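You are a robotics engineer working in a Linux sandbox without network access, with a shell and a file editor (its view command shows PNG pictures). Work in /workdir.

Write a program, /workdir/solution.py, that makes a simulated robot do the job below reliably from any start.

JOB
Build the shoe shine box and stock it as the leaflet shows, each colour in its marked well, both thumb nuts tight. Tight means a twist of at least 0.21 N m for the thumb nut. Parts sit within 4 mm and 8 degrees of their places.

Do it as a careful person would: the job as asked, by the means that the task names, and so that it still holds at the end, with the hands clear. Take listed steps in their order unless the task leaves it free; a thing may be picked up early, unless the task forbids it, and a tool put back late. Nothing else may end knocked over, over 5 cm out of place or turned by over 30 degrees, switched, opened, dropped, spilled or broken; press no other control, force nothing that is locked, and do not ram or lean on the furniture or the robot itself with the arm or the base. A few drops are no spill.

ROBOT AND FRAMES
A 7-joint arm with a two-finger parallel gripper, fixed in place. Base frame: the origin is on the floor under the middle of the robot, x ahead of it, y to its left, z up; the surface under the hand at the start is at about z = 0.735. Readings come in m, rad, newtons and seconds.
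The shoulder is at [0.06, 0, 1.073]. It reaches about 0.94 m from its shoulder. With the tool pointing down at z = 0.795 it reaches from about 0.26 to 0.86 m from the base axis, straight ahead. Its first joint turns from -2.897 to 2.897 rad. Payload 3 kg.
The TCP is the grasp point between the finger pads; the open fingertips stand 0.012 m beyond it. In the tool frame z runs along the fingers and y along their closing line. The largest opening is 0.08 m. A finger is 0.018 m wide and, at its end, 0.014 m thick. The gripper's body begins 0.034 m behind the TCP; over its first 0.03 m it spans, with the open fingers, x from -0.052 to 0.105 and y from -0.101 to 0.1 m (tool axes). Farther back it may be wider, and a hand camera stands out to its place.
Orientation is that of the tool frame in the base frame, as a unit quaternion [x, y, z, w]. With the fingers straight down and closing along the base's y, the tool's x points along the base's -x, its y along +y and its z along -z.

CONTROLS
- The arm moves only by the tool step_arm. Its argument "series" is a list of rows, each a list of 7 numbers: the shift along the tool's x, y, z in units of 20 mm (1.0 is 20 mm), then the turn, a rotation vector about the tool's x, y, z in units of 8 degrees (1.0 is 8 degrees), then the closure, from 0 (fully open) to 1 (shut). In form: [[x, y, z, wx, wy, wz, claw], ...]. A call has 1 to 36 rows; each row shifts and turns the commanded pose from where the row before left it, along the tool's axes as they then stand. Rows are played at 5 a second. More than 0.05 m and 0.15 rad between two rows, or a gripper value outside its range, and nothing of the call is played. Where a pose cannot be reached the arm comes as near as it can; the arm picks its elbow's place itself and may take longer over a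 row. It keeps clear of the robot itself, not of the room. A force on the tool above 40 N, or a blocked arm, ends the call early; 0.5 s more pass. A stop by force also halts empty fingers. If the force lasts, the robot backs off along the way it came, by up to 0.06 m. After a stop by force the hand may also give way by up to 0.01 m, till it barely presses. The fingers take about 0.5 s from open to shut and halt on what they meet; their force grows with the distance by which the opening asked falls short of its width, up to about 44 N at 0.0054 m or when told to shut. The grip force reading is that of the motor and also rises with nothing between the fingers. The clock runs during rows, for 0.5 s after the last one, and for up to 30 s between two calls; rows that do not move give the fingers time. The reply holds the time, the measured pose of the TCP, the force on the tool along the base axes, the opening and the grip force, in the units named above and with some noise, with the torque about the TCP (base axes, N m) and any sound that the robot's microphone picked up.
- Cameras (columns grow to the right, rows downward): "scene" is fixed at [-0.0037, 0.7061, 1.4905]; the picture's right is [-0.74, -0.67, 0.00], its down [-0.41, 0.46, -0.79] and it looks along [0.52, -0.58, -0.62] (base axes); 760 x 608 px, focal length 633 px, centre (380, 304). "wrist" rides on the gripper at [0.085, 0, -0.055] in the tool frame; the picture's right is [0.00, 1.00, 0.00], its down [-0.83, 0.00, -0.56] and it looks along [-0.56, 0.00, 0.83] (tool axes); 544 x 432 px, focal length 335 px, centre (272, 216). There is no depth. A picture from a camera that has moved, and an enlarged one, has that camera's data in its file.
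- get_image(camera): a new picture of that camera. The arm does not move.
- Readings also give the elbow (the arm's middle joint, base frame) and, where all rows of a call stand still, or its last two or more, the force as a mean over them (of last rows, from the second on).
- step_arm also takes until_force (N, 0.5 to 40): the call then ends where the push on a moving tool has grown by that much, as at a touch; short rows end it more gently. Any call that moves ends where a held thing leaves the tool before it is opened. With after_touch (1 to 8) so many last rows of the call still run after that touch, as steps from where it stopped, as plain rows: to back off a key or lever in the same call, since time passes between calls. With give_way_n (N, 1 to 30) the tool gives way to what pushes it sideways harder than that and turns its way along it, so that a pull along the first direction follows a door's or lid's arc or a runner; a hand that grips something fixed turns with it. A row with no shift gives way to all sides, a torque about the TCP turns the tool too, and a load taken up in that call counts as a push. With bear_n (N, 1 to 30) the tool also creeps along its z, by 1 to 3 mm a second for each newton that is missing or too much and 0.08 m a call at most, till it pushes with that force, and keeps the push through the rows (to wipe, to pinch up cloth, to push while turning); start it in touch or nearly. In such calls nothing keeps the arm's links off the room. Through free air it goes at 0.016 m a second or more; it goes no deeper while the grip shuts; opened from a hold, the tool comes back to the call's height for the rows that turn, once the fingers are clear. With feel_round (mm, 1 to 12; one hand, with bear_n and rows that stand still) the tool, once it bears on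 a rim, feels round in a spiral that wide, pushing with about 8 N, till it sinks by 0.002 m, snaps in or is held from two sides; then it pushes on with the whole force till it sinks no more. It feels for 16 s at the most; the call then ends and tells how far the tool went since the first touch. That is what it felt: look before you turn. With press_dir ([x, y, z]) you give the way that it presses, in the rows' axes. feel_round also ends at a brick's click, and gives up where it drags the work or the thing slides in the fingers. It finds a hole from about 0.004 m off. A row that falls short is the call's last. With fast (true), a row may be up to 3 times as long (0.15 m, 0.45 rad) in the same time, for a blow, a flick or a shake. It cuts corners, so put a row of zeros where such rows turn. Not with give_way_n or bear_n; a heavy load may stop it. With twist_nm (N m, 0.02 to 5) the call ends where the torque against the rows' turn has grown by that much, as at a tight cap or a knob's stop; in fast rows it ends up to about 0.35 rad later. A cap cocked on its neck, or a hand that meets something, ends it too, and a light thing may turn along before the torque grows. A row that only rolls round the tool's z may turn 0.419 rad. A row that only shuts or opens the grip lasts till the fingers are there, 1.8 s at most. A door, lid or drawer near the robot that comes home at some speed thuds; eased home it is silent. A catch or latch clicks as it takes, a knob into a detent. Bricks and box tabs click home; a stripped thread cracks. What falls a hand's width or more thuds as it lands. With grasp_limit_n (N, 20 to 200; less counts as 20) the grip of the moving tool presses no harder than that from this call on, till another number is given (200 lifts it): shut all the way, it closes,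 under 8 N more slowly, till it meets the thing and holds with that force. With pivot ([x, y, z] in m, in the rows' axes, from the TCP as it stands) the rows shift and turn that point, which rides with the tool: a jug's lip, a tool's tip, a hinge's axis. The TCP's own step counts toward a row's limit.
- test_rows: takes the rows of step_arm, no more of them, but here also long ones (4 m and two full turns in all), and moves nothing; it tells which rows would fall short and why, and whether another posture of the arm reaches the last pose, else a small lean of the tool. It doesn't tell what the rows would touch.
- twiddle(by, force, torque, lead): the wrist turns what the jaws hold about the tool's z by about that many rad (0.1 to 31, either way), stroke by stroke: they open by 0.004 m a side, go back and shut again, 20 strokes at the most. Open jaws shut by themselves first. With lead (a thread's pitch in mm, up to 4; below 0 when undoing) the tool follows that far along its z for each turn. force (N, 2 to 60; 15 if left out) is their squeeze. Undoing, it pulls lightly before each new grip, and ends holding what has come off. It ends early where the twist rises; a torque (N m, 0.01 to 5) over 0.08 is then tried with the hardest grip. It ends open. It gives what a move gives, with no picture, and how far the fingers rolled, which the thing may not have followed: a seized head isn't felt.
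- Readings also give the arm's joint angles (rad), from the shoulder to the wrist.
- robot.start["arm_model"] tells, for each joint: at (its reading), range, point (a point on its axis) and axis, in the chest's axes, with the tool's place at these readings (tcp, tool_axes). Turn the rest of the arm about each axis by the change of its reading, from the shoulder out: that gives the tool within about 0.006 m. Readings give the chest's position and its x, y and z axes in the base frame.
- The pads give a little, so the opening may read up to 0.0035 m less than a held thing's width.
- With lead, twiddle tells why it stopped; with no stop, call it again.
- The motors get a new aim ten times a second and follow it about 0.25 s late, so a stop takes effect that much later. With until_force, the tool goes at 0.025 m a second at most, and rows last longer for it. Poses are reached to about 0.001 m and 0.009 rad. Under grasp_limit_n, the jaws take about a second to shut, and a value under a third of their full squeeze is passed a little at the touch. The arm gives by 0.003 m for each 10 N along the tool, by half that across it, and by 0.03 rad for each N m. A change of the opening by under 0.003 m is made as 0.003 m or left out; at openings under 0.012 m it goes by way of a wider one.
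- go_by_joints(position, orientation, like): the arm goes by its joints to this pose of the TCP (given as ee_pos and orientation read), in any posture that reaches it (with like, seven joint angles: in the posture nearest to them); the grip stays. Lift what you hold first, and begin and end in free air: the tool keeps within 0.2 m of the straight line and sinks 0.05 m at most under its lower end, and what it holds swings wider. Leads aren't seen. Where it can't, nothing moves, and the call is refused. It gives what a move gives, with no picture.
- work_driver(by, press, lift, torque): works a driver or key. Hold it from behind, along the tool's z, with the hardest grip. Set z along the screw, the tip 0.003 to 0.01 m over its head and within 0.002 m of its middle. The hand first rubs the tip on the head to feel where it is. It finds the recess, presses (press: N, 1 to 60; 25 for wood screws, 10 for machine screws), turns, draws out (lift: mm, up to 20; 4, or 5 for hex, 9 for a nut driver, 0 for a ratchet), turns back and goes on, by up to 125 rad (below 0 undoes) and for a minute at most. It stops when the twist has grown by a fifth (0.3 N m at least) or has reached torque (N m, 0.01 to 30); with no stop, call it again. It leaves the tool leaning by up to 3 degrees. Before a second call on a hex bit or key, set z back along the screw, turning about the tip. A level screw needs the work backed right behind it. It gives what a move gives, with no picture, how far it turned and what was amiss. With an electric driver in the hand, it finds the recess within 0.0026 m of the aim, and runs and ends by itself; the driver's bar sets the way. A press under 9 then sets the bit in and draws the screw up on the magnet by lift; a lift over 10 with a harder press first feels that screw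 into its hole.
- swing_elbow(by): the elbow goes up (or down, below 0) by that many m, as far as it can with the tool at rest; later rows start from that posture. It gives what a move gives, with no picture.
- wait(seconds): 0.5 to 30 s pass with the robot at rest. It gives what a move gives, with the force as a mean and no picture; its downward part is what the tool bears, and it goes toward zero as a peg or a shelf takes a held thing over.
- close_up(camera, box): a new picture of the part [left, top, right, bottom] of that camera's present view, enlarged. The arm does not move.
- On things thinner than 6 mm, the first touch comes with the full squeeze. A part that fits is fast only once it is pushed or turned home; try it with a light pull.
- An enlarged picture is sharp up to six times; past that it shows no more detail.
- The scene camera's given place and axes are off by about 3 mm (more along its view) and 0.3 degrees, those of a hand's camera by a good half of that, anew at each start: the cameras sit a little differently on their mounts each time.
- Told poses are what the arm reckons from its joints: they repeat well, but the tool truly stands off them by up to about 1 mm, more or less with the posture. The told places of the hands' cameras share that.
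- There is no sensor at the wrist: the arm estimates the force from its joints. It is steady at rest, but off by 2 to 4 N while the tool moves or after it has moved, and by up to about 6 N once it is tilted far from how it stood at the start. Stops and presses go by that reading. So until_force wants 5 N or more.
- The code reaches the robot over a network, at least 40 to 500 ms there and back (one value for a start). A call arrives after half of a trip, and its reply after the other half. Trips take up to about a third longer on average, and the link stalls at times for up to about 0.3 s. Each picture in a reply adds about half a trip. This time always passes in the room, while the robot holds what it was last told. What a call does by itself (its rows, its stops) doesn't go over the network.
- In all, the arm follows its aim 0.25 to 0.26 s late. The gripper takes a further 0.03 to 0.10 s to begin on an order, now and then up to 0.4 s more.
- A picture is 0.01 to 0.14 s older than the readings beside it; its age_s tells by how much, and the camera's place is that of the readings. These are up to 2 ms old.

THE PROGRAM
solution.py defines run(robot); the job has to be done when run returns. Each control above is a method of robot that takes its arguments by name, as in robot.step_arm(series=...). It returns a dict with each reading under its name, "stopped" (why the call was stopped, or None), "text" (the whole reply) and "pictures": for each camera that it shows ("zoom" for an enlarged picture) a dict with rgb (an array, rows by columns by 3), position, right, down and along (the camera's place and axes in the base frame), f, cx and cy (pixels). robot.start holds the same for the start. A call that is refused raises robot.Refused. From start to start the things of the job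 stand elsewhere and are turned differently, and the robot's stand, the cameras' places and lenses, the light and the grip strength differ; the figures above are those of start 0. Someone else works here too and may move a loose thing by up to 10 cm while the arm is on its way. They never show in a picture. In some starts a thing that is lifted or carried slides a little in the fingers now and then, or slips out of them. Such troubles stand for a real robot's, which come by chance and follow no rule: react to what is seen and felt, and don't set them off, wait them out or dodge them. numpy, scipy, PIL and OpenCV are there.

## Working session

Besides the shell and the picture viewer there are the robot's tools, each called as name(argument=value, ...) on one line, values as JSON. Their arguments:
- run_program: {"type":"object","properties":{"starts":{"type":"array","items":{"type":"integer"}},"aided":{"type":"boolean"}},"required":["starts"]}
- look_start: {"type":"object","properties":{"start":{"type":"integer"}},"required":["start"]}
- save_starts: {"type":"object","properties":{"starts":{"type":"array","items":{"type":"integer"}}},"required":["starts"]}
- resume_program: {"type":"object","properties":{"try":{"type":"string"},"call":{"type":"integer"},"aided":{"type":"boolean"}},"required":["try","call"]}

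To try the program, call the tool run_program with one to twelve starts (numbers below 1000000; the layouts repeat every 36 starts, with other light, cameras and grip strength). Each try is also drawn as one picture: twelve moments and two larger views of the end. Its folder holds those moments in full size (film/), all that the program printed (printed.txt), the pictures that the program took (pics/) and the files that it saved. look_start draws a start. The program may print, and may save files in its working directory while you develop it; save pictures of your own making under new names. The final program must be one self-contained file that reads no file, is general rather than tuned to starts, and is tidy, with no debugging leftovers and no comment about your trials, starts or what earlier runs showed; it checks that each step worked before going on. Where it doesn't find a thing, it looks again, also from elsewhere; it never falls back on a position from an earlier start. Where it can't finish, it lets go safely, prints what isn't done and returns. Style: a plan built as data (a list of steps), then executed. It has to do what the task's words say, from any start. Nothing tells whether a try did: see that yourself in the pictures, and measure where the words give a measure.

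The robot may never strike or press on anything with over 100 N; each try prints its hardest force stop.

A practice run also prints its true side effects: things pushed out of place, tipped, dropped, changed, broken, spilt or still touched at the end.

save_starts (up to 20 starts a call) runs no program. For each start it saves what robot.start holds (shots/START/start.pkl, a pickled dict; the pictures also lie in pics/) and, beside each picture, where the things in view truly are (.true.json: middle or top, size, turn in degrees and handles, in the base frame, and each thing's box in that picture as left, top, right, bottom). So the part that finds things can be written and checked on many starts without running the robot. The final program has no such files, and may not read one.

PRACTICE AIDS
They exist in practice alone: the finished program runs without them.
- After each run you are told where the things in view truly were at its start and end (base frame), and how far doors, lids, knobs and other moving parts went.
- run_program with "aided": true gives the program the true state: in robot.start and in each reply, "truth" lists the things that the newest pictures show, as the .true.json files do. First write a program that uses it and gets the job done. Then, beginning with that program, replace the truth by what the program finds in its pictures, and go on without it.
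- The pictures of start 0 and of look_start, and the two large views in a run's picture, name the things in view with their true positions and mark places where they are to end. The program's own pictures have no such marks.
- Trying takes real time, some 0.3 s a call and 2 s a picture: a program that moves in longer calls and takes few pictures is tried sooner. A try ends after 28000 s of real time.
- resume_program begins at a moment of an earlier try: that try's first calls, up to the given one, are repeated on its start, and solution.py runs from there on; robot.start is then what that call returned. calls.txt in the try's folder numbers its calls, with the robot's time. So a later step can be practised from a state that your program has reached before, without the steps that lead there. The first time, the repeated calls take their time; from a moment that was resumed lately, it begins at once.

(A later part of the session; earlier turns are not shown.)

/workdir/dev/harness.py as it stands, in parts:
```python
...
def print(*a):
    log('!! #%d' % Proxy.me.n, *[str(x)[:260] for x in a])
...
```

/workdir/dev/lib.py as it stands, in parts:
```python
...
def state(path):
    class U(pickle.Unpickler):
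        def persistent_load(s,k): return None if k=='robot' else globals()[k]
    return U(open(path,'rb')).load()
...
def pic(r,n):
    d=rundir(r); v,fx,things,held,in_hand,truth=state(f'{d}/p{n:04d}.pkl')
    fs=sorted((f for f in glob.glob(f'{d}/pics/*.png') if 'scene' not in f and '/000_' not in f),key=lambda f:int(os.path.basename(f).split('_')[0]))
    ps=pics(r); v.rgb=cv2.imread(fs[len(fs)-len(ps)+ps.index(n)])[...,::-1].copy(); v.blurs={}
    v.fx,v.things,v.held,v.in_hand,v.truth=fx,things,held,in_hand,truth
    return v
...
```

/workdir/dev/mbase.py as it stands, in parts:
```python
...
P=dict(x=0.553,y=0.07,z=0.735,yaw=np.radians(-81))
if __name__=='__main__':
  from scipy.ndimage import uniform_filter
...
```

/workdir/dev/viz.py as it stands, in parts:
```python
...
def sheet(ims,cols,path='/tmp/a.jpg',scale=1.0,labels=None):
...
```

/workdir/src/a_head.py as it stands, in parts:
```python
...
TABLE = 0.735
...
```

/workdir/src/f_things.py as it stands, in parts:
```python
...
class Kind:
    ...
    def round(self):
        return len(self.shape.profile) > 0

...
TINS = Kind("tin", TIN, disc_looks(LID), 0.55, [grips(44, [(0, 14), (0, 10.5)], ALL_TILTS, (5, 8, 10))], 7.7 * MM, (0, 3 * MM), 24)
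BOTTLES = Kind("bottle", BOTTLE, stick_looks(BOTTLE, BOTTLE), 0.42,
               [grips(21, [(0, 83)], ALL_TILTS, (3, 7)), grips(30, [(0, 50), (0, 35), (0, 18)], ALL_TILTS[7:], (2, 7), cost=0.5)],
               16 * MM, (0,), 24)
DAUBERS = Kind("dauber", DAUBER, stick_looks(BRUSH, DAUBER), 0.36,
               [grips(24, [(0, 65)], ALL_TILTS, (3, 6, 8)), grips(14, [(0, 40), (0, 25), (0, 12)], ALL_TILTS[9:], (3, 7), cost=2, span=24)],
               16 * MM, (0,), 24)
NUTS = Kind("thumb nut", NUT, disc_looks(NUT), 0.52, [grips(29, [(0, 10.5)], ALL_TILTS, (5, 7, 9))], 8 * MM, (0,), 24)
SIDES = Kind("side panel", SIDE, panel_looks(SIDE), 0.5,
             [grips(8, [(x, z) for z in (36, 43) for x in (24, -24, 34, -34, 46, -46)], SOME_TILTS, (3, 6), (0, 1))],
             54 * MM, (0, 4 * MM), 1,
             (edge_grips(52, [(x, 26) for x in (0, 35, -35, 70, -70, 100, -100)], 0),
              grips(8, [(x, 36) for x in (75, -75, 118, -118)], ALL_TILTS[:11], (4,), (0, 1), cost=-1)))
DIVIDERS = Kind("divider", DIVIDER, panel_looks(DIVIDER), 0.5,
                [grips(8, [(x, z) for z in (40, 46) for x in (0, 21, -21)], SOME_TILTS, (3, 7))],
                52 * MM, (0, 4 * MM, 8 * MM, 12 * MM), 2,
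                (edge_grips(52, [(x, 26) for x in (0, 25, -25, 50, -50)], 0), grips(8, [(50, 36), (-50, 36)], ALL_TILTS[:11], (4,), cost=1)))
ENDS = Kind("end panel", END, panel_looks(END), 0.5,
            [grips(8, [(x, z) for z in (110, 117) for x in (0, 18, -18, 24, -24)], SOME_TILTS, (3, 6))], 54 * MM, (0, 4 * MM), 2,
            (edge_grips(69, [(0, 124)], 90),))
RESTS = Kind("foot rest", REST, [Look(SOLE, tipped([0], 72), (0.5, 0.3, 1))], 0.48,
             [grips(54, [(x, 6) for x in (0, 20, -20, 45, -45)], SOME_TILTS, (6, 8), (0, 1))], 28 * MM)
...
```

```bash
cd /workdir; cat src/i_work.py src/y_job.py src/z_run.py
```

```text
# ---------------------------------------------------------------------------------------------- handling

ATTEMPTS = 8
PITCH = 1.25 * MM
THREAD = 7.7 * MM
TWIST = 0.5
NUT_FLATS = 25 * MM, 27.9 * MM


class Worker:
    """Takes things, puts them in their seats and checks that they are there."""

    def __init__(self, scene):
        self.scene, self.arm = scene, scene.arm
        self.done, self.jams, self.troubled = set(), 0, False

    # Taking

    def approach(self, tool, spheres):
        """Goes to where the hand can come down to the tool pose in a straight line."""
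        way = Z if self.scene.held else way_up(tool)
        q, room = self.arm.chain.postures(tool[None])
        q, reached = self.arm.chain.solve(shifted(tool, rise(tool, spheres, 0.15 + 0.09 * tool[2, 2]) / way[2] * way)[None], q)
        if room[0] < 0 or not reached[0]:
            raise Trouble("the place is out of reach")
        self.scene.travel(q[0])
        self.arm.pause()

    def take(self, thing, move, views):
        """Grips the thing, checking on the way down that it is still there, and lifts it a little."""
        scene, arm, kind = self.scene, self.arm, thing.kind
        thing.pose = move.tool @ inverse(move.hold)
        arm.grip(move.gap)
        self.approach(move.tool, hand_points(move.gap))
        for height in (0.035, 0):
            views = [*views, scene.picture(scene.surroundings(thing, 0.012))]
            found = scene.refit(thing, views[-1:], 2, 1.5)
            if found.quality < kind.sure - 0.08:
                raise Trouble(f"the {thing} is not where it was")
            thing.pose = scene.refit(thing, views, 1.5, 0.3 if kind.round else 1).pose
            tool = pose((thing.pose @ move.hold)[:3, 3], (move.tool if kind.round else thing.pose @ move.hold)[:3, :3])
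            if height:
                scene.check(arm.move(shifted(tool, height * way_up(tool)), rest=2))
            else:
                scene.check(arm.move(tool, stride=0.004, rest=1, until_force=9))
        arm.grip(0, rows=3)
        if not -5 * MM < arm.gap - move.grips.width < 2 * MM:
            scene.miss(thing)
            raise Trouble(f"the fingers closed to {arm.gap / MM:.0f} mm on the {thing}")
        scene.held, scene.in_hand, scene.grips = thing, inverse(move.hold), move.grips
        thing.guesses, thing.near, thing.step, self.jams = [thing.pose], None, None, 0
        scene.check(arm.move(shifted(arm.aim, 0.03 * Z), stride=0.005, until_force=20))
        arm.pause()

    def push(self, thing):
        """Slides a thing that the fingers can't straddle to where they can."""
        scene, arm = self.scene, self.arm
        push = plan_push(arm.chain, thing, scene.resting_goals(thing), scene.solids(thing))
        if push is None:
            raise Trouble(f"there is no way to take the {thing}")
        tool, shift = push
        arm.grip(0)
        self.approach(tool, hand_points(0))
        if scene.refit(thing, [scene.picture(scene.surroundings(thing, 0.012))], 2, 1.5).quality < thing.kind.sure - 0.08:
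            raise Trouble(f"the {thing} is not where it was")
        scene.check(arm.move(shifted(tool, 0.035 * Z), rest=2))
        scene.check(arm.move(tool, stride=0.004, rest=1, until_force=9))
        arm.move(shifted(tool, shift), stride=0.003, until_force=10)
        thing.pose = shifted(thing.pose, (arm.tool[:3, 3] - tool[:3, 3] - 4 * MM * unit(shift)) * (1, 1, 0))
        scene.check(arm.move(shifted(arm.aim, 0.02 * Z - 2 * MM * unit(shift)), stride=0.005))
        scene.rise()
        arm.grip(0.06)

    def hindering(self, thing, goals):
        """The loose things, or else the things of the stock, without which the thing could be moved."""
        scene = self.scene
        stock = [t for t in scene.standing(thing) if t.step and t.step.mark is not None]
        for others in (scene.loose(thing), scene.loose(thing) + stock):
            for stage in (goals, scene.resting_goals(thing)):
                move = plan_pick(self.arm.chain, thing, stage, scene.solids(thing, *others))
                if move:
                    way = np.concatenate([column(move.tool), column(move.end)])
                    return [t for t in others if clearance(way, hand_points(move.gap), [t.solid], 0).min() < 2 * MM]
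        return []

    def advance(self, thing, views, stages, waiting=()):
        """Takes the thing for the first of the stages (goals) that is within one move, and returns that.

        If none is, it moves a thing that hinders, or pushes the thing itself.
        """
        scene, first = self.scene, next(stages)
        on_top = scene.lying_on(*thing.solid, thing)
        for goals in () if on_top else itertools.chain([first], stages):
            move = plan_pick(self.arm.chain, thing, goals, scene.solids(thing))
            if move:
                self.take(thing, move, views)
                return goals
        others = [t for t in on_top or self.hindering(thing, first) if t not in waiting]
        if others:
            self.set_aside(others[0], (thing, *waiting))
        else:
            self.push(thing)
        return None

    def set_aside(self, thing, waiting=()):
        """Moves the thing to a free place, or else does something towards that."""
        views = self.scene.inspect(thing)
        if self.advance(thing, views, iter([self.scene.resting_goals(thing)]), waiting):
            self.set_down()

    def fetch(self, thing, step):
        """Takes the thing for its seat, unless it has dropped into that. What lies on the base is cleared away first."""
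        scene = self.scene
        for _ in range(10):
            litter = [t for t in scene.loose(thing) if (np.abs(place(inverse(scene.base), t.centre)) < (0.16, 0.09, 1)).all()]
            litter += scene.lying_on(thing.kind.shape, step.seat(scene), thing)
            if litter:
                self.set_aside(litter[0])
                continue
            views, goals = scene.inspect(thing), step.goals(scene)
            if np.linalg.norm(thing.pose[:3, 3] - step.seat(scene)[:3, 3]) < 0.01 and self.sits(thing, step, views):
                return
            stage = self.advance(thing, views, scene.stages(thing, goals))
            if stage is goals:
                return
            if stage:
                self.set_down(stage)
        raise Trouble(f"there is no way to take the {thing}")

    # Putting

    def hover(self, goals):
        """Brings the held thing over the goal that suits its hold best, choosing anew if it moves in the fingers.

        Returns which goal that is and the drop for it, or None.
        """
        scene, arm = self.scene, self.arm
        scene.refit_load([scene.picture()])
        for _ in range(3):
            hold = inverse(scene.in_hand)
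            costs, tools, drops = placements(arm.chain, scene.grips.span, hold[None], goals.poses, scene.solids(), goals.drops)
            best = best_placement(goals.costs + costs[0], tools[0], scene.grips.span, scene.solids())
            if best is None:
                return None
            scene.held.guesses.append(goals.poses[best])
            scene.rise()
            self.approach(goals.poses[best] @ hold, scene.spheres())
            scene.refit_load([scene.picture()])
            distance, angle = gap_between(hold, inverse(scene.in_hand))
            if distance < 4 * MM and angle < 3 * DEG:
                break
        return best, drops[0, best]

    def set_down(self, goals=None):
        """Sets the held thing down at one of the goals, or else in any resting place."""
        scene, arm, thing = self.scene, self.arm, self.scene.held
        choice = goals and self.hover(goals)
        if not choice:
            goals = scene.resting_goals(thing)
            choice = self.hover(goals)
        if not choice:
            raise Trouble(f"the {thing} can't be set down as it is held")
        goal = goals.poses[choice[0]]
        scene.check(arm.move(shifted(goal @ inverse(scene.in_hand), (0.012 if thing.kind.round else 0.018) * Z), rest=2))
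        if thing.kind.round:
            arm.move(shifted(arm.aim, -0.014 * Z), stride=MM, rest=1, until_force=6)
            scene.check()
        else:
            self.lower(goal, 0.015, 0)
        self.release()

    def release(self):
        scene, arm = self.scene, self.arm
        thing, scene.held = scene.held, None
        thing.pose, thing.guesses = scene.load, []
        arm.grip(scene.grips.span + 2 * SLACK, rows=2)
        scene.check(arm.move(shifted(arm.aim, (0.115 + 0.09 * arm.aim[2, 2]) * way_up(arm.aim)), stride=0.006))
        scene.rise()

    def settle(self, goal, ends):
        """Brings the ends (points of the tool's frame) to where the goal has them, sideways to a fraction of a millimetre.

        The joints stick and then slip, so the tool is jogged off and back till it comes to rest well enough.
        """
        arm, offsets = self.arm, []
        self.scene.check(arm.move(goal, stride=0.004, rest=1))
        for tries in range(12):
            misses = (carry(arm.tool, ends) - carry(goal, ends)) @ goal[:3, 1]
            if np.abs(misses).max() < (0.2 + 0.025 * tries) * MM:
                break
            offsets.append(step_between(arm.aim, arm.tool))
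            aim = nudged(goal, -np.sum(offsets, 0) / (len(offsets) + 1))
            miss = step_between(goal, arm.tool)
            jog = np.array([0, 1.5 * MM, 0, 0, 0, 0.012]) * np.sign(miss) * (np.abs(miss) > (1, 0.1 * MM, 1, 1, 1, 0.0012))
            self.scene.check(arm.follow([nudged(aim, jog)] * 3 + [aim] * 2))

    def measure(self):
        """Measures the base and the held thing in one picture; returns whether enough of the base showed."""
        views = [self.scene.picture()]
        self.scene.refit_load(views)
        return self.scene.refit_base(views)

    def height(self, seat):
        """How high the held thing's foot is over the seat."""
        return self.scene.load[2, 3] - seat[2, 3]

    def put(self, step):
        """Brings the held thing over its seat, aligns it by eye and lowers it in."""
        scene, arm, kind = self.scene, self.arm, step.kind
        choice = self.hover(step.goals(scene))
        if choice is None:
            self.set_down()
            raise Trouble("it could not be put in as it was held")
        which, drop = choice

        def over(height):
            return shifted(step.goals(scene).poses[which], height * Z) @ inverse(scene.in_hand)

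        if not self.measure():
            above, middle = arm.aim, pose(place(scene.load, kind.shape.middle))
            scene.check(arm.move(middle @ spin(np.copysign(1.2, arm.q[6])) @ inverse(middle) @ above, rest=2))
            self.measure()
            scene.check(arm.move(above))
        scene.check(arm.move(over(kind.entry + 0.012), rest=3))
        self.measure()
        if kind.round:
            scene.check(arm.move(over(kind.entry + 3 * MM), stride=0.004, rest=1))
        else:
            self.settle(over(kind.entry + 3 * MM), carry(scene.in_hand, np.outer((-1, 1), kind.shape.high[0] * X)))
        self.lower(step.seat(scene), kind.entry, drop)

    def stir(self, depth, radius):
        """Sinks slowly by depth while going round in small circles, so that an edge that has caught slips into its seat."""
        rows = np.arange(1, 21)
        offsets = radius * np.minimum(1, (20 - rows) / 3)[:, None] * level(rows * np.pi / 3) - np.outer(rows / 20 * depth, Z)
        self.arm.follow(shifted(self.arm.aim, offsets), until_force=25)
        self.scene.check()

    def lower(self, seat, entry, drop):
        """Lowers the held thing from over the entry of its seat till it is home, or within the drop of that."""
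        scene, arm = self.scene, self.arm

        def down_to(height, stride, force):
            stopped = arm.move(shifted(arm.aim, (height - self.height(seat)) * Z), stride=stride, rest=1, until_force=force)
            scene.check()
            return stopped

        kind = scene.held.kind
        if kind.round:
            down_to(entry - 5 * MM, MM, 7)
        for radius in np.array([3, 4, 4] if kind.panel else [1.4, 2, 2.6]) * MM:
            if self.height(seat) > entry - 3.5 * MM:
                self.stir(np.clip(self.height(seat) - entry, 0, 3 * MM) + (7 if kind.panel else 4) * MM, radius)
            stopped = down_to(drop + 5 * MM, 3 * MM, 10) if self.height(seat) > drop + 7 * MM else None
            stopped = stopped or down_to(drop - 0.5 * MM, 1.5 * MM, 8)
            if self.height(seat) < min(drop + 4 * MM, entry - 2.5 * MM):
                return
            self.stir(2 * MM, radius if kind.panel else 1.4 * MM)
        self.jams += 1
        raise Trouble(f"the {scene.held} stops {self.height(seat) / MM:.0f} mm over its seat")

    def sits(self, thing, step, views):
        """Whether the views show the thing in its seat."""
        found, seat, middle = self.scene.locate(thing, views), step.seat(self.scene), thing.kind.shape.middle
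        off = np.linalg.norm(place(found.pose, middle) - place(seat, middle))
        if found.quality > thing.kind.sure and off < 3.2 * MM and angle_between(found.pose[:3, 2], Z) < 6 * DEG:
            thing.pose, thing.step = pose(seat[:3, 3], tip_onto(found.pose[:3, 2], Z) @ found.pose[:3, :3]), step
        return thing.step is step

    # Screwing

    def straddle(self, nut, axes):
        """Measures the nut on its stud from just above it, and lowers the open fingers round it."""
        scene, arm = self.scene, self.arm
        arm.grip(NUTS.grips[0].width + 4 * SLACK)
        scene.check(arm.move(pose(place(nut.pose, 0.028 * Z), axes), rest=2))
        views = [scene.picture()]
        scene.refit_base(views)
        found = fit(NUT, nut.pose, views, [0.5, 0.5, 3, 0, 0, 0], reaches=(4, 2.5, 1.5, 1))
        if found.quality < NUTS.sure - 0.08:
            scene.lose(nut, nut.centre)
            raise Trouble("the nut is not on its stud")
        nut.pose = found.pose
        scene.check(arm.move(pose(place(nut.pose, 0.018 * Z), axes), stride=0.003, rest=1, until_force=9))

    def withstands(self):
        """Turns the nut on with the hardest grip; returns whether it stays behind, so that its corners force the fingers apart.

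        That takes a twist of about half a newton metre.
        """
        arm = self.arm
        arm.grip(0, rows=3)
        least = arm.gap
        for _ in range(22):
            self.scene.check(arm.follow([arm.aim @ spin(0.06)]))
            least = min(least, arm.gap)
            if NUT_FLATS[0] < least < NUT_FLATS[1] and arm.gap > least + 0.45 * MM:
                return True
        return False

    # The actions of the plan

    def look_round(self, step):
        self.scene.explore(PLAN)

    def fit_in(self, step):
        scene = self.scene
        things = [t for t in scene.things if (t.kind, t.paint, t.step) == (step.kind, scene.marks.get(step, t.paint), None)]
        if scene.held and (scene.held not in things or self.jams > 1):
            self.set_down()
        if scene.held is None:
            for lost in [t for t in scene.things if t.pose is None and t.near is not None]:
                scene.inspect(lost)
            seat = step.seat(scene)[:3, 3]
            self.fetch(min(things, key=lambda t: np.inf if t.pose is None else np.linalg.norm(t.centre - seat)), step)
        thing = scene.held
        if thing is None:
            return
        self.put(step)
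        self.release()
        self.arm.pause()
        views = [scene.picture()]
        scene.refit_base(views)
        if not (self.sits(thing, step, views) or self.sits(thing, step, scene.inspect(thing))):
            raise Trouble(f"the {thing} does not sit right")

    def tighten(self, step):
        """Runs the nut down, centring the hand on it every two turns, till it is seen on the foot rest and withstands a hard twist."""
        scene, arm = self.scene, self.arm
        nut = min((t for t in scene.things if t.kind is NUTS and t.step), key=lambda t: np.linalg.norm(t.centre - step.seat(scene)[:3, 3]))
        tools = nut.pose @ pose(0.019 * Z, tool_axes(around(12)))
        arm.grip(NUTS.grips[0].width + 4 * SLACK)
        costs = stances(arm.chain, tools, arm.gap, scene.solids(nut), 0.06)
        costs += stances(arm.chain, tools @ spin(1.3), arm.gap, scene.solids(nut), 0.06)
        self.approach(tools[costs.argmin()], hand_points(arm.gap))
        axes, stopped = tip_onto(arm.aim[:3, 2], -Z) @ arm.aim[:3, :3], None
        for _ in range(14):
            self.straddle(nut, axes)
            slack = nut.pose[2, 3] - step.seat(scene)[2, 3]
            stiff = (stopped or slack < MM) and self.withstands()
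            if stiff and slack < 2.2 * MM:
                arm.grip(NUTS.grips[0].width + 4 * SLACK, rows=2)
                return scene.rise()
            by = -3.0 if stiff else float(np.clip(2 * np.pi * slack / PITCH + 2, 3, 12.5))
            stopped = arm.call("twiddle", by=by, force=40 if stiff else 15, torque=TWIST, lead=np.sign(by) * PITCH / MM)
            arm.aim = arm.tool
            nut.pose = shifted(nut.pose, -np.clip(arm.reply["fingers rolled"] / (2 * np.pi) * PITCH, -MM, max(slack, 0)) * Z)
        raise Trouble("the nut does not come tight")

    def review(self, step):
        """Looks whether all that has been put in still sits; what doesn't is sought, and its step is to be done again."""
        scene = self.scene
        views = scene.tour(REVIEW_SIGHTS, 0.3)
        scene.refit_base(views)
        for thing in [t for t in scene.things if t.step]:
            found = scene.refit(thing, views, 1, 1.5)
            if found.count > 60 and found.quality < thing.kind.sure - 0.08:
                its_step, thing.step = thing.step, None
                self.sits(thing, its_step, scene.inspect(thing))

    def withdraw(self, step):
        self.scene.rise()
        self.scene.gaze(place(self.scene.base, 0.08 * Z), 0, 35, 0.45)

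    # Carrying out

    def back_off(self):
        """Frees the hand after trouble; a thing that it holds stays in it."""
        if self.scene.held is None:
            self.arm.grip(min(self.arm.gap + 0.014, OPEN), rows=2)
        self.scene.rise()
        if self.scene.held is None:
            self.arm.grip(0.06)
        self.arm.pause()

    def let_go(self):
        """Sets down what is held, in its resting place or else straight below, and takes the hand clear."""
        def lower_and_release():
            self.arm.move(shifted(self.arm.aim, (TABLE - self.arm.aim[2, 3]) * Z), stride=0.005, until_force=6)
            self.release()

        for action in (self.back_off, self.set_down, lower_and_release):
            try:
                if self.scene.held or action == self.back_off:
                    action()
            except Trouble as trouble:
                print(f"letting go: {trouble}")

    def undone(self, plan):
        """A step that has put a thing in its seat counts only while that thing is there."""
        seated = [thing.step for thing in self.scene.things]
        return [step for step in plan if step not in (seated if step.action is Worker.fit_in else self.done)]

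    def attempt(self, step):
        try:
            if self.troubled:
                self.back_off()
            step.action(self, step)
            self.done.add(step)
            self.troubled = False
        except Trouble as trouble:
            print(f"{step.name}: {trouble}")
            self.troubled = True

    def carry_out(self, plan):
        """Always goes on with the first step that isn't done."""
        tries = Counter()
        while (left := self.undone(plan)) and tries[left[0]] < ATTEMPTS:
            tries[left[0]] += 1
            self.attempt(left[0])
        if left:
            self.let_go()
            print("Not done: " + "; ".join(step.name for step in left))
        else:
            print("The box is built and stocked, and both nuts are tight.")


# ---------------------------------------------------------------------------------------------- the job

@dataclass(eq=False)
class Step:
    """An action, the kind of part for it, its seat as a function of the scene, and the spot that shows which paint goes there."""
    name: str
    action: object
    kind: Kind = None
    seat: object = None
    mark: np.ndarray = None

    def goals(self, scene):
        return Goals(self.seat(scene) @ spin(around(self.kind.spins)), 0, self.kind.drops, self.kind.grips)


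def at(x, y, z, degrees=0):
    return lambda scene: scene.base @ flat(x * MM, y * MM, degrees * DEG, z * MM)


def between_cleats(scene):
    a, b = (thing.pose[:3, 3] for thing in scene.things if thing.kind is SIDES)
    return flat(*(a + b)[:2] / 2, heading(a - b), scene.base[2, 3] + 14 * MM)


def dot(x, y, z, radius):
    return ring(radius, z, x, y, 8) * MM


STOCK = {TINS: ["black", "brown", "cream"], BOTTLES: ["blue", "white"], DAUBERS: ["black", "brown", "cream"], SIDES: ["red"] * 2,
         DIVIDERS: ["yellow"], ENDS: ["green"] * 2, RESTS: ["black"], NUTS: ["yellow"] * 2}

PLAN = [
    Step("finding the base and the parts", Worker.look_round),
    *[Step("a tin into its well", Worker.fit_in, TINS, at(x, y, 28), dot(x, y, 28, 7)) for x, y in TIN_WELLS],
    *[Step("a bottle into its well", Worker.fit_in, BOTTLES, at(x, y, 14), dot(x + 26, y, 30.3, 1.5)) for x, y in BOTTLE_WELLS],
    *[Step("a dauber into its well", Worker.fit_in, DAUBERS, at(x, y, 14), dot(x + 16, y, 30.3, 1.5)) for x, y in DAUBER_WELLS],
    Step("checking the stock", Worker.review),
    Step("the far side panel, cleats inward", Worker.fit_in, SIDES, at(0, 75.1, 14, 180)),
    Step("the near side panel, cleats inward", Worker.fit_in, SIDES, at(0, -75.1, 14)),
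    Step("the divider between the cleats", Worker.fit_in, DIVIDERS, between_cleats),
    *[Step("an end panel into its slots", Worker.fit_in, ENDS, at(x, 0, 14, 90)) for x in (145.15, -145.15)],
    Step("checking the walls", Worker.review),
    Step("the foot rest onto the studs", Worker.fit_in, RESTS, at(0, 0, 139)),
    *[step for x, y in STUDS for step in (Step("a thumb nut onto its stud", Worker.fit_in, NUTS, at(x, y, 151 + THREAD / MM)),
                                          Step("a thumb nut tight", Worker.tighten, NUTS, at(x, y, 151)))],
    Step("the first nut still tight", Worker.tighten, NUTS, at(*STUDS[0], 151)),
    Step("the hand clear", Worker.withdraw),
]


def run(robot):
    things = [Thing(kind, paint) for kind, paints in STOCK.items() for paint in paints]
    Worker(Scene(Arm(robot), things)).carry_out(PLAN)
```

```bash
cd /workdir; cat dev/harness.py dev/lib.py dev/build.sh dev/see.py /tmp/x_drop.py /tmp/sub.py /tmp/lay.py
```

```text
import pickle, io, time, traceback, builtins
np.set_printoptions(precision=2, suppress=True, linewidth=170)
_log = None
def log(*a, **k):
    global _log
    if _log is None: _log = open('log.txt', 'w', buffering=1)
    builtins.print(*a, **k, file=_log)
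def print(*a):
    log('!! #%d' % Proxy.me.n, *[str(x)[:260] for x in a])
def say(*a):
    log(*a); builtins.print(*a)
class Proxy:
    def __init__(s, robot, n): s.r, s.n, s.Refused, s.start, s.known, s.inhand, s.scene, s.step = robot, n, robot.Refused, robot.start, [], None, None, 0; Proxy.me = s
    def watch(s, r):
        sc = s.scene
        if 'ee_pos' in r: s.T = pose(r['ee_pos'], Rotation.from_quat(r['orientation']).as_matrix())
        truth = [dict(dict(tilt=0, yaw=0), **t) for t in r.get('truth') or []]
        if not truth or not hasattr(s, 'T'): return
        for name in {t['name'] for t in truth}:
            new = [t for t in truth if t['name'] == name]; old = [t for t in s.known if t['name'] == name]
            while len(old) < (2 if name in ('thumb nut', 'red side panel', 'green end panel') else 1):
                old.append(dict(name=name, centre=None)); s.known.append(old[-1])
            C = np.array([[0.06 if o['centre'] is None else np.linalg.norm(np.subtract(t['centre'], o['centre'])) for o in old] for t in new])
            for i, j in zip(*linear_sum_assignment(np.sqrt(C))):
                t, o = new[i], old[j]
                mine = sc and sc.held and sc.held.kind.name.split()[-1] in name and np.linalg.norm(place(s.T @ sc.in_hand, sc.held.kind.shape.middle) - t['centre']) < 0.04
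                if mine:
                    c = place(inverse(s.T), t['centre']) / MM
                    if s.inhand is None or np.linalg.norm(c - s.inhand) > 1.8:
                        log('   T #%d held %s in tool %s, believed %s tilt %s' % (s.n, name, c.round(1), (place(sc.in_hand, sc.held.kind.shape.middle) / MM).round(1), t['tilt'])); s.inhand = c
                elif o['centre'] is not None and (C[i, j] > 0.004 or abs(t['tilt'] - o['tilt']) > 6):
                    log('   T #%d %s moved %s -> %s tilt %s -> %s yaw %s -> %s (tcp %s)' % (s.n, name, o['centre'], t['centre'], o['tilt'], t['tilt'], o['yaw'], t['yaw'], s.T[:3, 3].round(2)))
                elif o['centre'] is not None: continue
                o.update(t)
        if not (sc and sc.held): s.inhand = None
    def __getattr__(s, name):
        def f(**k):
            s.n += 1
            if s.n > CAP: log('!! CAP'); raise SystemExit
            r = getattr(s.r, name)(**k)
            s.last = r
            extra = [l[:110] for l in r['text'].split('\n') if l.split(':')[0] not in ('time_s','ee_pos','orientation','ft_force','mean force','moment','finger_gap','grip_force','joint angles','elbow','chest position','chest axes', "joints allow a turn about the tool's z of", 'strokes')]
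            if extra and 'ft_force' in r: log('   #%d %s: %s' % (s.n, name, ' / '.join(extra)), r['ft_force'], r['moment'])
            s.watch(r)
            return r
        return f
for _i, _s in enumerate(PLAN): globals()['STEP%d' % _i] = _s
del _s
def _globals(): return {id(v): k for k, v in globals().items() if isinstance(v, (type, Shape, Kind, Step)) and (not isinstance(v, type) or v.__module__ == __name__)}
def save(obj, name):
    G = _globals()
    class P(pickle.Pickler):
        def persistent_id(s, o): return 'robot' if isinstance(o, Proxy) else G.get(id(o))
    with open(name, 'wb') as f: P(f).dump(obj)
def restore(name, robot):
    class U(pickle.Unpickler):
        def persistent_load(s, k): return robot if k == 'robot' else globals()[k]
    return U(open(name, 'rb')).load()
def show(D): return '[%s | %s]' % (' '.join('%.1f' % v for v in D[:3, 3] / MM), ' '.join('%.2f' % v for v in turn_vector(D[:3, :3]) / DEG))
def wrap(cls, name, after, first=None):
    old = getattr(cls, name)
    def new(self, *a, **k):
        before = (self.fixtures.get(BASE), self.in_hand) if cls is Scene else None
        if first: first(self, *a, **k)
        r = old(self, *a, **k)
        if after: after(self, before, r, *a, **k)
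        return r
    setattr(cls, name, new)
def N(): return Proxy.me.n
def overlay(scene, view, items, tag):
    im = view.rgb.copy()
    for shape, T, bl in items:
        p = carry(T, shape.edges(place(inverse(T), view.eye))[0]); p = p[view.shows(p, bl)]
        for u in view.project(p): cv2.circle(im, (int(u[0] * 16), int(u[1] * 16)), 10, (0, 255, 0), -1, cv2.LINE_AA, 4)
    cv2.imwrite('v%04d_%s.jpg' % (view.n, tag), im[..., ::-1], [cv2.IMWRITE_JPEG_QUALITY, 85])
def _pic(s, b, v, *a):
    v.n = N()
    meta = View.__new__(View); meta.__dict__.update(v.__dict__); meta.rgb = None; meta.blurs = {}
    save((meta, s.fixtures, s.things, s.held, s.in_hand, Proxy.me.last.get('truth')), 'p%04d.pkl' % v.n)
wrap(Scene, 'picture', _pic)
def _refit(s, b, f, thing, views, *a, **k):
    log('   #%d refit %s q%.2f n%d %s tilt %.0f' % (N(), thing, f.quality, f.count, show(inverse(thing.pose) @ f.pose), angle_between(f.pose[:3, 2], Z) / DEG))
    for v in views[-2:]: overlay(s, v, [(thing.kind.shape, f.pose, s.blockers(thing))], 'r')
wrap(Scene, 'refit', _refit)
wrap(Scene, 'refit_base', lambda s, b, f, views: log('   #%d base %s q%.2f %s' % (N(), f, fit(BASE, s.base, views, [0] * 6, s.blockers(BASE), (1.2,)).quality, show(inverse(b[0]) @ s.base))))
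def _load(s, b, f, views, *a):
    log('   #%d load q%.2f n%d %s' % (N(), f.quality, f.count, show(inverse(b[1]) @ s.in_hand)))
    overlay(s, views[0], [(s.held.kind.shape, f.pose, []), (BASE, s.base, s.blockers(BASE))], 'l')
wrap(Scene, 'refit_load', _load)
def listing(s): return '; '.join('%s %s' % (t, None if t.pose is None else '%s t%.0f' % ((place(inverse(s.base), t.centre) / MM).round().astype(int), angle_between(t.pose[:3, 2], Z) / DEG)) for t in s.things if not t.step)
wrap(Scene, 'explore', lambda s, *a: log('explored: cpu %.0f' % time.process_time(), 'fixtures', len(s.fixtures), 'mount', show(inverse(s.told_lens) @ s.lens), list(s.marks.values()), '\n   ', listing(s)))
_identify = identify
def identify(survey, wanted, *a):
    _identify(survey, wanted, *a)
    log('   #%d identify' % N(), ['%s %s' % (t, None if t.pose is None else '%s t%.0f' % (t.centre, angle_between(t.pose[:3, 2], Z) / DEG)) for t in wanted] if len(wanted) < 4 else '')
def _locate(s, b, f, thing, views):
    log('   #%d locate %s q%.2f n%d %s tilt %.0f' % (N(), thing, f.quality, f.count, show(inverse(thing.pose) @ f.pose), angle_between(f.pose[:3, 2], Z) / DEG))
    for v in views[-2:]: overlay(s, v, [(thing.kind.shape, f.pose, s.blockers(thing))], 'r')
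wrap(Scene, 'locate', _locate)
wrap(Scene, 'lose', None, lambda s, t, near: log('!! #%d lost %s near %s' % (N(), t, near)))
wrap(Worker, 'settle', lambda s, b, r, goal, *a: log('   #%d settled %s' % (N(), show(inverse(goal) @ s.arm.tool))))
wrap(Worker, 'stir', lambda s, b, r, *a: log('   #%d stirred %s force %s' % (N(), show(inverse(s.scene.base) @ s.scene.load), s.arm.force)))
wrap(Worker, 'take', lambda s, *a: log('   #%d gap %.1f' % (N(), s.arm.gap / MM)),
     lambda s, t, move, *a: log('!  #%d take %s cost %.1f gap %.0f hold %s tool z %s' % (N(), t, move.cost, move.gap / MM, show(move.hold @ spin(np.pi, Y)), move.tool[:3, 2])))
wrap(Worker, 'release', None, lambda s: log('   #%d release at %s force %s' % (N(), show(inverse(s.scene.base) @ s.scene.load), s.arm.force)))
wrap(Worker, 'set_aside', None, lambda s, t, *a: log('!! #%d set aside %s' % (N(), t)))
wrap(Worker, 'push', None, lambda s, t: (save(s, 's%04d.pkl' % N()), log('!! #%d push %s' % (N(), t))))
wrap(Worker, 'set_down', None, lambda s, *a: log('!! #%d set down %s' % (N(), s.scene.held)))
wrap(Worker, 'advance', None, lambda s, t, *a: (save(s, 'a%04d.pkl' % N()), log('   #%d advance %s at %s cpu %.0f' % (N(), t, show(inverse(s.scene.base) @ t.pose), time.process_time()))))
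wrap(Worker, 'withstands', lambda s, b, r: log('   #%d withstands %s gap %.1f' % (N(), r, s.arm.gap / MM)))
wrap(Worker, 'straddle', lambda s, b, r, nut, *a: log('   #%d nut at %s' % (N(), show(inverse(s.scene.base) @ nut.pose))))
_travel = Scene.travel
def travel(s, q):
    P = Proxy.me
    if s.held and P.step in DROP:
        DROP.remove(P.step); arm = s.arm
        rng = np.random.default_rng(int(abs(arm.q[0]) * 1e5))
        stops = [arm.q, *route(arm.chain, arm.q, q, s.spheres(), s.solids(), s.floor)]
        way = arm.chain.forward(np.concatenate([np.linspace(a, b, 6)[1:] for a, b in zip(stops, stops[1:])]))[0]
        way = [T for a, b in zip([arm.aim, *way], way) for T in steps_between(a, b, 0.035)]
        k = rng.integers(0, len(way)); way = (way + [way[-1]] * 4)[:k + 5]
        arm.follow(way[:max(0, k - 6)]); rows = []
        for i in range(max(0, k - 6), len(way)):
            step = inverse(arm.aim) @ way[i]; arm.aim = way[i]
            rows.append([*(step[:3, 3] / 0.02).tolist(), *(turn_vector(step[:3, :3]) / (8 * DEG)).tolist(), 1.0 if i < k else max(0, 1 - (s.grips.width + 0.008) / OPEN)])
        arm.call('step_arm', series=rows); arm.grip(0, rows=3)
        log('!! #%d FORCED DROP of %s at %s' % (N(), s.held, (place(inverse(s.base), way[k][:3, 3]) / MM).round()))
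    _travel(s, q)
Scene.travel = travel
def _attempt(s, step):
    if PLAN.index(step) >= LAST: raise SystemExit
    save(s, 's%04d.pkl' % N())
    if Proxy.me.start.get('truth') is not None and PLAN.index(step): s.arm.robot.get_image(camera='scene')
    Proxy.me.step = PLAN.index(step)
    log('STEP %d %s %s call %d cpu %.0f' % (PLAN.index(step), s.scene.marks.get(step, ''), step.name, N(), time.process_time()))
wrap(Worker, 'attempt', None, _attempt)
def run(robot):
    robot = Proxy(robot, 0)
    if RESUME:
        worker = restore(RESUME, robot); robot.n = int(RESUME[-8:-4])
    else:
        worker = Worker(Scene(Arm(robot), [Thing(k, p) for k, ps in STOCK.items() for p in ps]))
    robot.scene = worker.scene
    plan = [s for i, s in enumerate(PLAN) if i == 0 or (i >= FIRST and i not in SKIP)]
    try: worker.carry_out(plan)
    except SystemExit: pass
    except Exception: log(traceback.format_exc()); builtins.print('CRASH')
    save(worker, 's%04d.pkl' % N())
    say('left', [PLAN.index(s) for s in worker.undone(plan) if PLAN.index(s) < LAST], 'calls', N(), 'cpu %.0f' % time.process_time())
import sys,pickle,glob,time,os
sys.path.insert(0,'/workdir/dev')
from viz import *
for _f in sorted(glob.glob('/workdir/src/[a-y]_*.py')): exec(compile(open(_f).read(),_f,'exec'))
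np.set_printoptions(precision=3,suppress=True,linewidth=170)
def logs():
    return {int(f.split('start')[1].split('/')[0]):f for f in sorted(glob.glob('/workdir/runs/01[0-3]*/log.pkl'))}
def load(k):
    L=pickle.load(open(logs()[k],'rb')); V=[]
    for p in L:
        v=View(p,p['T'],p['gap'],inverse(p['T'])@camera_pose(p)); v.tag=p['tag']; V.append(v)
    truth=[]
    for p in L:
        for t in p['truth'] or []:
            if not any(t['name']==u['name'] and np.allclose(t['centre'],u['centre'],atol=.004) for u in truth): truth.append(t)
    return V,truth
def draw(view,things,blockers=(),scale=1):
    im=cv2.resize(view.rgb,None,fx=scale,fy=scale,interpolation=cv2.INTER_CUBIC)
    for shape,T in things:
        p=carry(T,shape.edges(place(inverse(T),view.eye))[0]); p=p[view.shows(p,blockers)]
        for u in (view.project(p)+.5)*scale-.5: cv2.circle(im,(int(u[0]*16),int(u[1]*16)),12,(0,255,0),-1,cv2.LINE_AA,4)
    return im
def ortho_img(view,T,xs,ys,z=0):
    P=np.stack(np.broadcast_arrays(xs[None,:],ys[:,None],z),-1)
    px=view.project(carry(T,P.reshape(-1,3)).reshape(P.shape))
    return sample(view.rgb,px)*view.frames(px)[...,None].astype(np.uint8)
def calibrated(k):
    V,truth=load(k)
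    b=[t for t in truth if t['name']=='shine box base'][0]
    B=flat(*b['centre'][:2],b['yaw']*DEG)
    C=[v for v in V if v.tag[-1]!='z']
    f,m=calibrate(B,C,[])
    for v in V:
        if v not in C: v.pose=v.pose@m
    return V,truth,f,m
def crop(v,c,things=(),r=0.055,n=200):
    u=v.project(c); h=r*v.f/np.linalg.norm(c-v.eye); s=n/(2*h)
    im=cv2.warpAffine(v.rgb,np.array([[s,0,n/2-s*u[0]],[0,s,n/2-s*u[1]]]),(n,n),flags=cv2.INTER_CUBIC)
    for S,T in things:
        p=carry(T,S.edges(place(inverse(T),v.eye))[0])
        for w in (v.project(p)-u)*s+n/2: cv2.circle(im,(int(w[0]*16),int(w[1]*16)),8,(0,255,0),-1,cv2.LINE_AA,4)
    return im
for _i, _s in enumerate(PLAN): globals()['STEP%d' % _i] = _s
def state(path):
    class U(pickle.Unpickler):
        def persistent_load(s,k): return None if k=='robot' else globals()[k]
    return U(open(path,'rb')).load()
def show(D): return '[%s | %s]' % (' '.join('%.1f' % v for v in D[:3, 3] / MM), ' '.join('%.2f' % v for v in turn_vector(D[:3, :3]) / DEG))
def rundir(r): return glob.glob('/workdir/runs/'+r.replace('_','_start'))[0]
def pic(r,n):
    d=rundir(r); v,fx,things,held,in_hand,truth=state(f'{d}/p{n:04d}.pkl')
    fs=sorted((f for f in glob.glob(f'{d}/pics/*.png') if 'scene' not in f and '/000_' not in f),key=lambda f:int(os.path.basename(f).split('_')[0]))
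    ps=pics(r); v.rgb=cv2.imread(fs[len(fs)-len(ps)+ps.index(n)])[...,::-1].copy(); v.blurs={}
    v.fx,v.things,v.held,v.in_hand,v.truth=fx,things,held,in_hand,truth
    return v
def pics(r): return sorted(int(f[-8:-4]) for f in glob.glob(rundir(r)+'/p*.pkl'))
def worker(r,n):
    ns=[int(f[-8:-4]) for f in glob.glob(rundir(r)+'/s*.pkl')]; n=max(m for m in ns if m<=n)
    return state(f'{rundir(r)}/s{n:04d}.pkl')
# usage: [RESUME=state] [FIRST=n] [LAST=n] [EXTRA=file] sh dev/build.sh
cd /workdir
( cat src/[a-y]_*.py; echo "RESUME='$RESUME'; FIRST=${FIRST:-0}; LAST=${LAST:-99}; CAP=${CAP:-1300}; DROP=[$DROP]; SKIP=[$SKIP]"; cat dev/harness.py; [ -n "$EXTRA" ] && cat $EXTRA ) > solution.py
python -m py_compile solution.py
import sys,glob; sys.path.insert(0,'/workdir/dev')
from viz import *
# see.py RUN n1 n2 ... [cols=3] [scale=1]
a=sys.argv[1:]; o=dict(x.split('=') for x in a if '=' in x); a=[x for x in a if '=' not in x]
ims=[];lb=[];run=None
for x in a:
    if '_' in x: run=glob.glob('/workdir/runs/'+x.replace('_','_start'))[0]; continue
    f=sorted(glob.glob(f'{run}/v{int(x):04d}_*.jpg'))
    if f: ims.append(cv2.imread(f[-1])[...,::-1]); lb.append(x)
    else: print('no',x)
sheet(ims,int(o.get('cols',3)),scale=float(o.get('scale',1)),labels=lb)

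def run(robot):
    robot = Proxy(robot, 0)
    w = Worker(Scene(Arm(robot), [Thing(k, p) for k, ps in STOCK.items() for p in ps])); sc = robot.scene = w.scene
    w.attempt(PLAN[0])
    rng = np.random.default_rng(int(sc.base[0, 3] * 1e5))
    order = [*rng.choice([1, 2, 3], 2, replace=False), rng.choice([4, 5]), rng.choice([6, 7, 8]), 17, 19, rng.choice([10, 11]), 12, 13, 16]
    PLAN[12].seat = at(8, 0, 14, 90)
    gone, data = [], []
    for k in order:
        step = PLAN[k]; robot.step = k; DROP.append(k)
        try:
            ts = [t for t in sc.things if t.kind is step.kind and t.paint == sc.marks.get(step, t.paint) and t.pose is not None]
            if not ts: continue
            t = ts[0]; w.back_off()
            views = sc.inspect(t); goals = step.goals(sc)
            move = plan_pick(w.arm.chain, t, goals, sc.solids(t))
            if not move: continue
            w.take(t, move, views); a = t.centre
            try: w.hover(goals)
            except Trouble as e: log('!!', e)
            if sc.held: w.let_go(); continue
            w.back_off(); mid = np.append((a + t.near)[:2] / 2, TABLE + 0.03)
            first = [v.n for ang in ((-60, 25), (0, 12), (60, 25)) for v in sc.gaze(mid, *ang, 0.42)]
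            tr = robot.get_image(camera='scene')['truth']
            data.append(dict(kind=t.kind, paint=t.paint, first=first, truth=tr, mid=mid))
            name = {SIDES: 'side', DIVIDERS: 'divider', ENDS: 'end panel', RESTS: 'rest', NUTS: 'nut'}.get(t.kind)
            mine = [x for x in tr if (name in x['name'] if name else t.paint in x['name'] and t.kind.name in x['name'])]
            mine = [x for x in mine if not any(np.linalg.norm(u.centre - x['centre']) < 0.012 for u in sc.standing())]
            log('!! landed', str(t), [((place(inverse(sc.base), x['centre']) / MM).round(), x.get('tilt')) for x in mine])
            if mine and mine[0]['centre'][2] > 0.7:
                c = np.array(mine[0]['centre']); data[-1]['true'] = mine[0]
                data[-1]['near'] = [v.n for s_ in (-50, 50) for v in sc.gaze(c, s_, 25, 0.3 if t.kind.round else 0.36, c + box(*[(-1, 1)] * 3) * (0.02 + np.ptp(t.kind.shape.corners, axis=0).max() * 0.4))]
            t.near = None; t.guesses = []
        except Trouble as e: log('!!', e)
        save(data, 'data.pkl')
    say('n', len(data))
def sub(path, old, new, count=1):
    path='/workdir/'+path
    s=open(path).read()
    assert s.count(old)>=1, (path, old)
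    assert count!=1 or s.count(old)==1, (path, old, s.count(old))
    open(path,'w').write(s.replace(old,new))
def cut(path, start, end, new):
    path='/workdir/'+path
    s=open(path).read()
    assert s.count(start)==1, (path, start, s.count(start))
    i=s.index(start); j=s.index(end,i+1) if end else len(s)
    open(path,'w').write(s[:i]+new+s[j:])
import sys; sys.path.insert(0,'/workdir/dev')
from lib import *
import json
ims=[];lb=[]
for k in map(int,sys.argv[1:]):
    s=pickle.load(open(f'/workdir/shots/{k}/start.pkl','rb')); p=s['pictures']['scene']
    tr=json.load(open(glob.glob(f'/workdir/shots/{k}/pics/*scene*.true.json')[0]))
    tr=tr if isinstance(tr,list) else tr['things']
    b=[t for t in tr if t['name']=='shine box base'][0]
    v=View(p,pose(),0,camera_pose(p))
    ims.append(crop(v,np.array(b['centre'])-.05*Z,r=.33,n=480)); lb.append(str(k))
sheet(ims,3,labels=lb)
```

```bash
cd /workdir; cat > /tmp/d1.py <<'E'
import sys; sys.path.insert(0,'/workdir/dev')
from lib import *
def data(runs='031'):
    out=[]
    for d in sorted(glob.glob(f'/workdir/runs/{runs}_start*')):
        r=os.path.basename(d).replace('_start','_')
        for e in state(d+'/data.pkl'): e['run']=r; out.append(e)
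    return out
if __name__=='__main__':
    D=data(); ims=[];lb=[]
    for i,e in enumerate(D):
        if e['kind'].round == (sys.argv[1]=='r') and e.get('near'):
            ims.append(cv2.resize(pic(e['run'],e['near'][0]).rgb,(272,216) if sys.argv[1]!='r' else (204,162),interpolation=cv2.INTER_AREA)); lb.append('%d %s'%(i,e['kind'].name[:6]))
    sheet(ims,6 if sys.argv[1]!='r' else 8,labels=lb); print(len(D),len(ims))
E
python /tmp/d1.py p; cat dev/viz.py
```

```text
73 30
import numpy as np, cv2, pickle
def sheet(ims,cols,path='/tmp/a.jpg',scale=1.0,labels=None):
    h=max(i.shape[0] for i in ims); w=max(i.shape[1] for i in ims)
    rows=(len(ims)+cols-1)//cols
    M=np.zeros((h*rows,w*cols,3),np.uint8)
    for k,i in enumerate(ims):
        i=np.ascontiguousarray(i if i.ndim==3 else np.dstack([i]*3)).copy()
        if labels: cv2.putText(i,str(labels[k]),(4,16),0,0.55,(255,255,0),1,cv2.LINE_AA)
        M[(k//cols)*h:(k//cols)*h+i.shape[0],(k%cols)*w:(k%cols)*w+i.shape[1]]=i
    if scale!=1: M=cv2.resize(M,None,fx=scale,fy=scale,interpolation=cv2.INTER_AREA)
    cv2.imwrite(path,M[...,::-1],[cv2.IMWRITE_JPEG_QUALITY,90])
```

View /tmp/a.jpg

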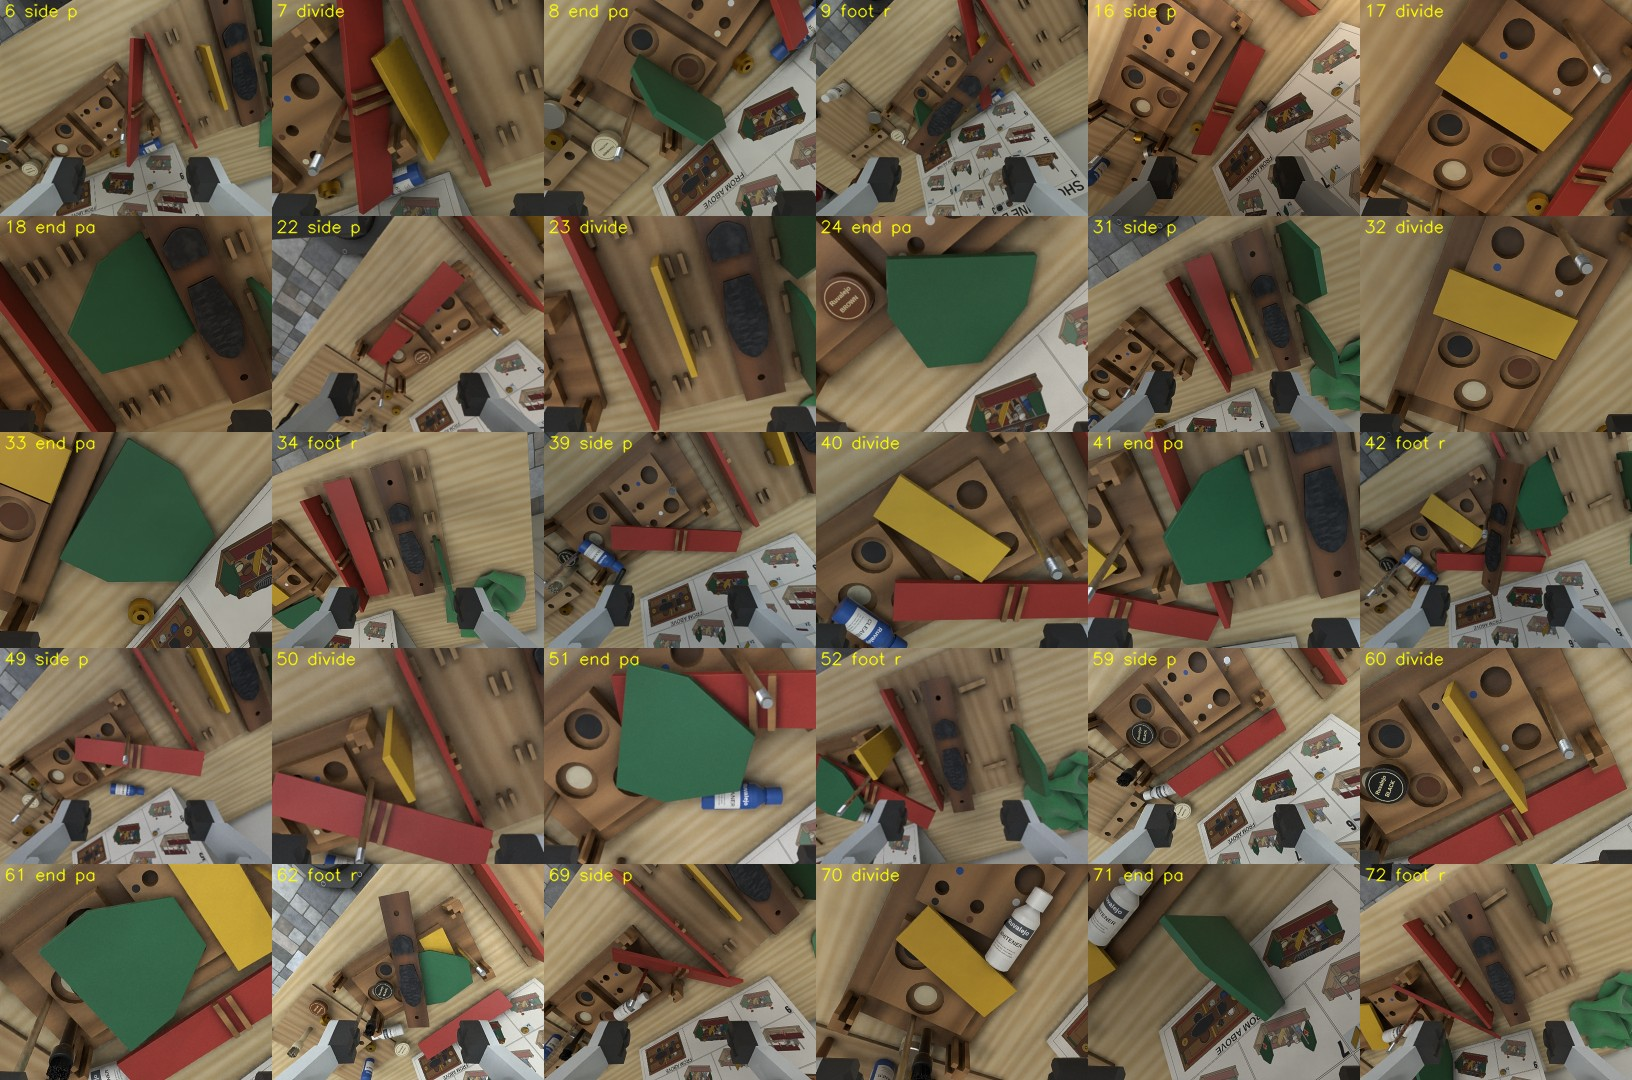

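```bash
cd /workdir; python /tmp/d1.py r; cat > /tmp/d2.py <<'E'
import sys; sys.path.insert(0,'/tmp')
from d1 import *
D=data()
print(D[6]['true'])
for k in (TINS,BOTTLES,DAUBERS,NUTS,SIDES,DIVIDERS,ENDS,RESTS):
    print(k.name,[(i,round((e['true']['centre'][2]-TABLE)*1000),e['true'].get('tilt'),int(np.linalg.norm(np.array(e['true']['centre'])[:2]-e['mid'][:2])*1000)) if 'true' in e else (i,None) for i,e in enumerate(D) if e['kind'] is k])
E
python /tmp/d2.py; grep -h '!!' runs/031_start41/log.txt | cut -c1-150 | tail -12
```

```text
73 37
{'name': 'red side panel', 'centre': [0.538, 0.212, 0.788], 'size': [0.278, 0.014, 0.052], 'yaw': -29.0, 'tilt': 25, 'foot_top_z': [0.754, 0.822]}
tin [(0, 18, 180, 20), (1, None), (10, 30, 89, 71), (11, 18, 0, 0), (19, 38, 0, 163), (25, 18, 0, 56), (26, 18, 0, 28), (35, 10, 0, 96), (36, 10, 0, 51), (43, 18, 0, 54), (44, 18, 0, 211), (53, 46, 0, 187), (54, 17, 19, 91), (63, None), (64, 18, 157, 46)]
bottle [(2, 15, 90, 256), (12, 54, 0, 254), (20, 54, 0, 209), (27, 54, 0, 158), (37, 51, 90, 100), (45, 15, 90, 114), (55, 17, 87, 13), (65, 45, 90, 172)]
dauber [(3, 14, 95, 212), (13, 11, 85, 230), (21, 52, 0, 137), (28, 19, 85, 160), (38, 11, 85, 78), (46, 44, 0, 52), (56, 58, 0, 39), (66, 58, 0, 40)]
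thumb nut [(4, 15, 144, 151), (5, 15, 144, 297), (14, None), (15, 21, 97, 60), (29, None), (30, 16, 0, 42), (47, None), (48, 8, 180, 47), (57, None), (58, 16, 0, 86), (67, 16, 0, 1), (68, 24, 124, 64)]
side panel [(6, 53, 25, 23), (16, 16, 110, 184), (22, 58, 92, 133), (31, 23, 90, 151), (39, 30, 91, 90), (49, 67, 76, 21), (59, 22, 90, 160), (69, 41, 134, 48)]
divider [(7, 24, 30, 36), (17, 34, 90, 143), (23, 34, 0, 138), (32, 34, 90, 140), (40, 34, 90, 103), (50, 70, 90, 55), (60, 56, 0, 107), (70, 40, 90, 187)]
end panel [(8, 98, 0, 210), (18, 39, 66, 171), (24, 21, 98, 168), (33, 10, 93, 211), (41, 49, 52, 112), (51, 58, 76, 134), (61, 53, 107, 169), (71, 89, 63, 176)]
foot rest [(9, 174, 2, 145), (34, 27, 0, 2), (42, 68, 47, 78), (52, 31, 0, 109), (62, 49, 8, 184), (72, 31, 0, 125)]
!! #252 lost red side panel near [0.33 0.3  0.95]
!! the red side panel has left the fingers
!! landed red side panel [(array([  3., -63.,  58.]), 92)]
!! #294 FORCED DROP of yellow divider at [-270.  -39.  234.]
!! #295 lost yellow divider near [0.4  0.34 0.95]
!! the yellow divider has left the fingers
!! landed yellow divider [(array([-284.,  -46.,   34.]), 0)]
!! #338 FORCED DROP of green end panel at [121.  38. 306.]
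!! #339 lost green end panel near [0.48 0.23 0.99]
!! the green end panel has left the fingers
!! landed green end panel [(array([-21., 120.,  21.]), 98)]
!! the arm was stopped: stopped in row 10: the force on the tool changed by as much as was asked; the commanded pose now lies on the row's line, as fa
```

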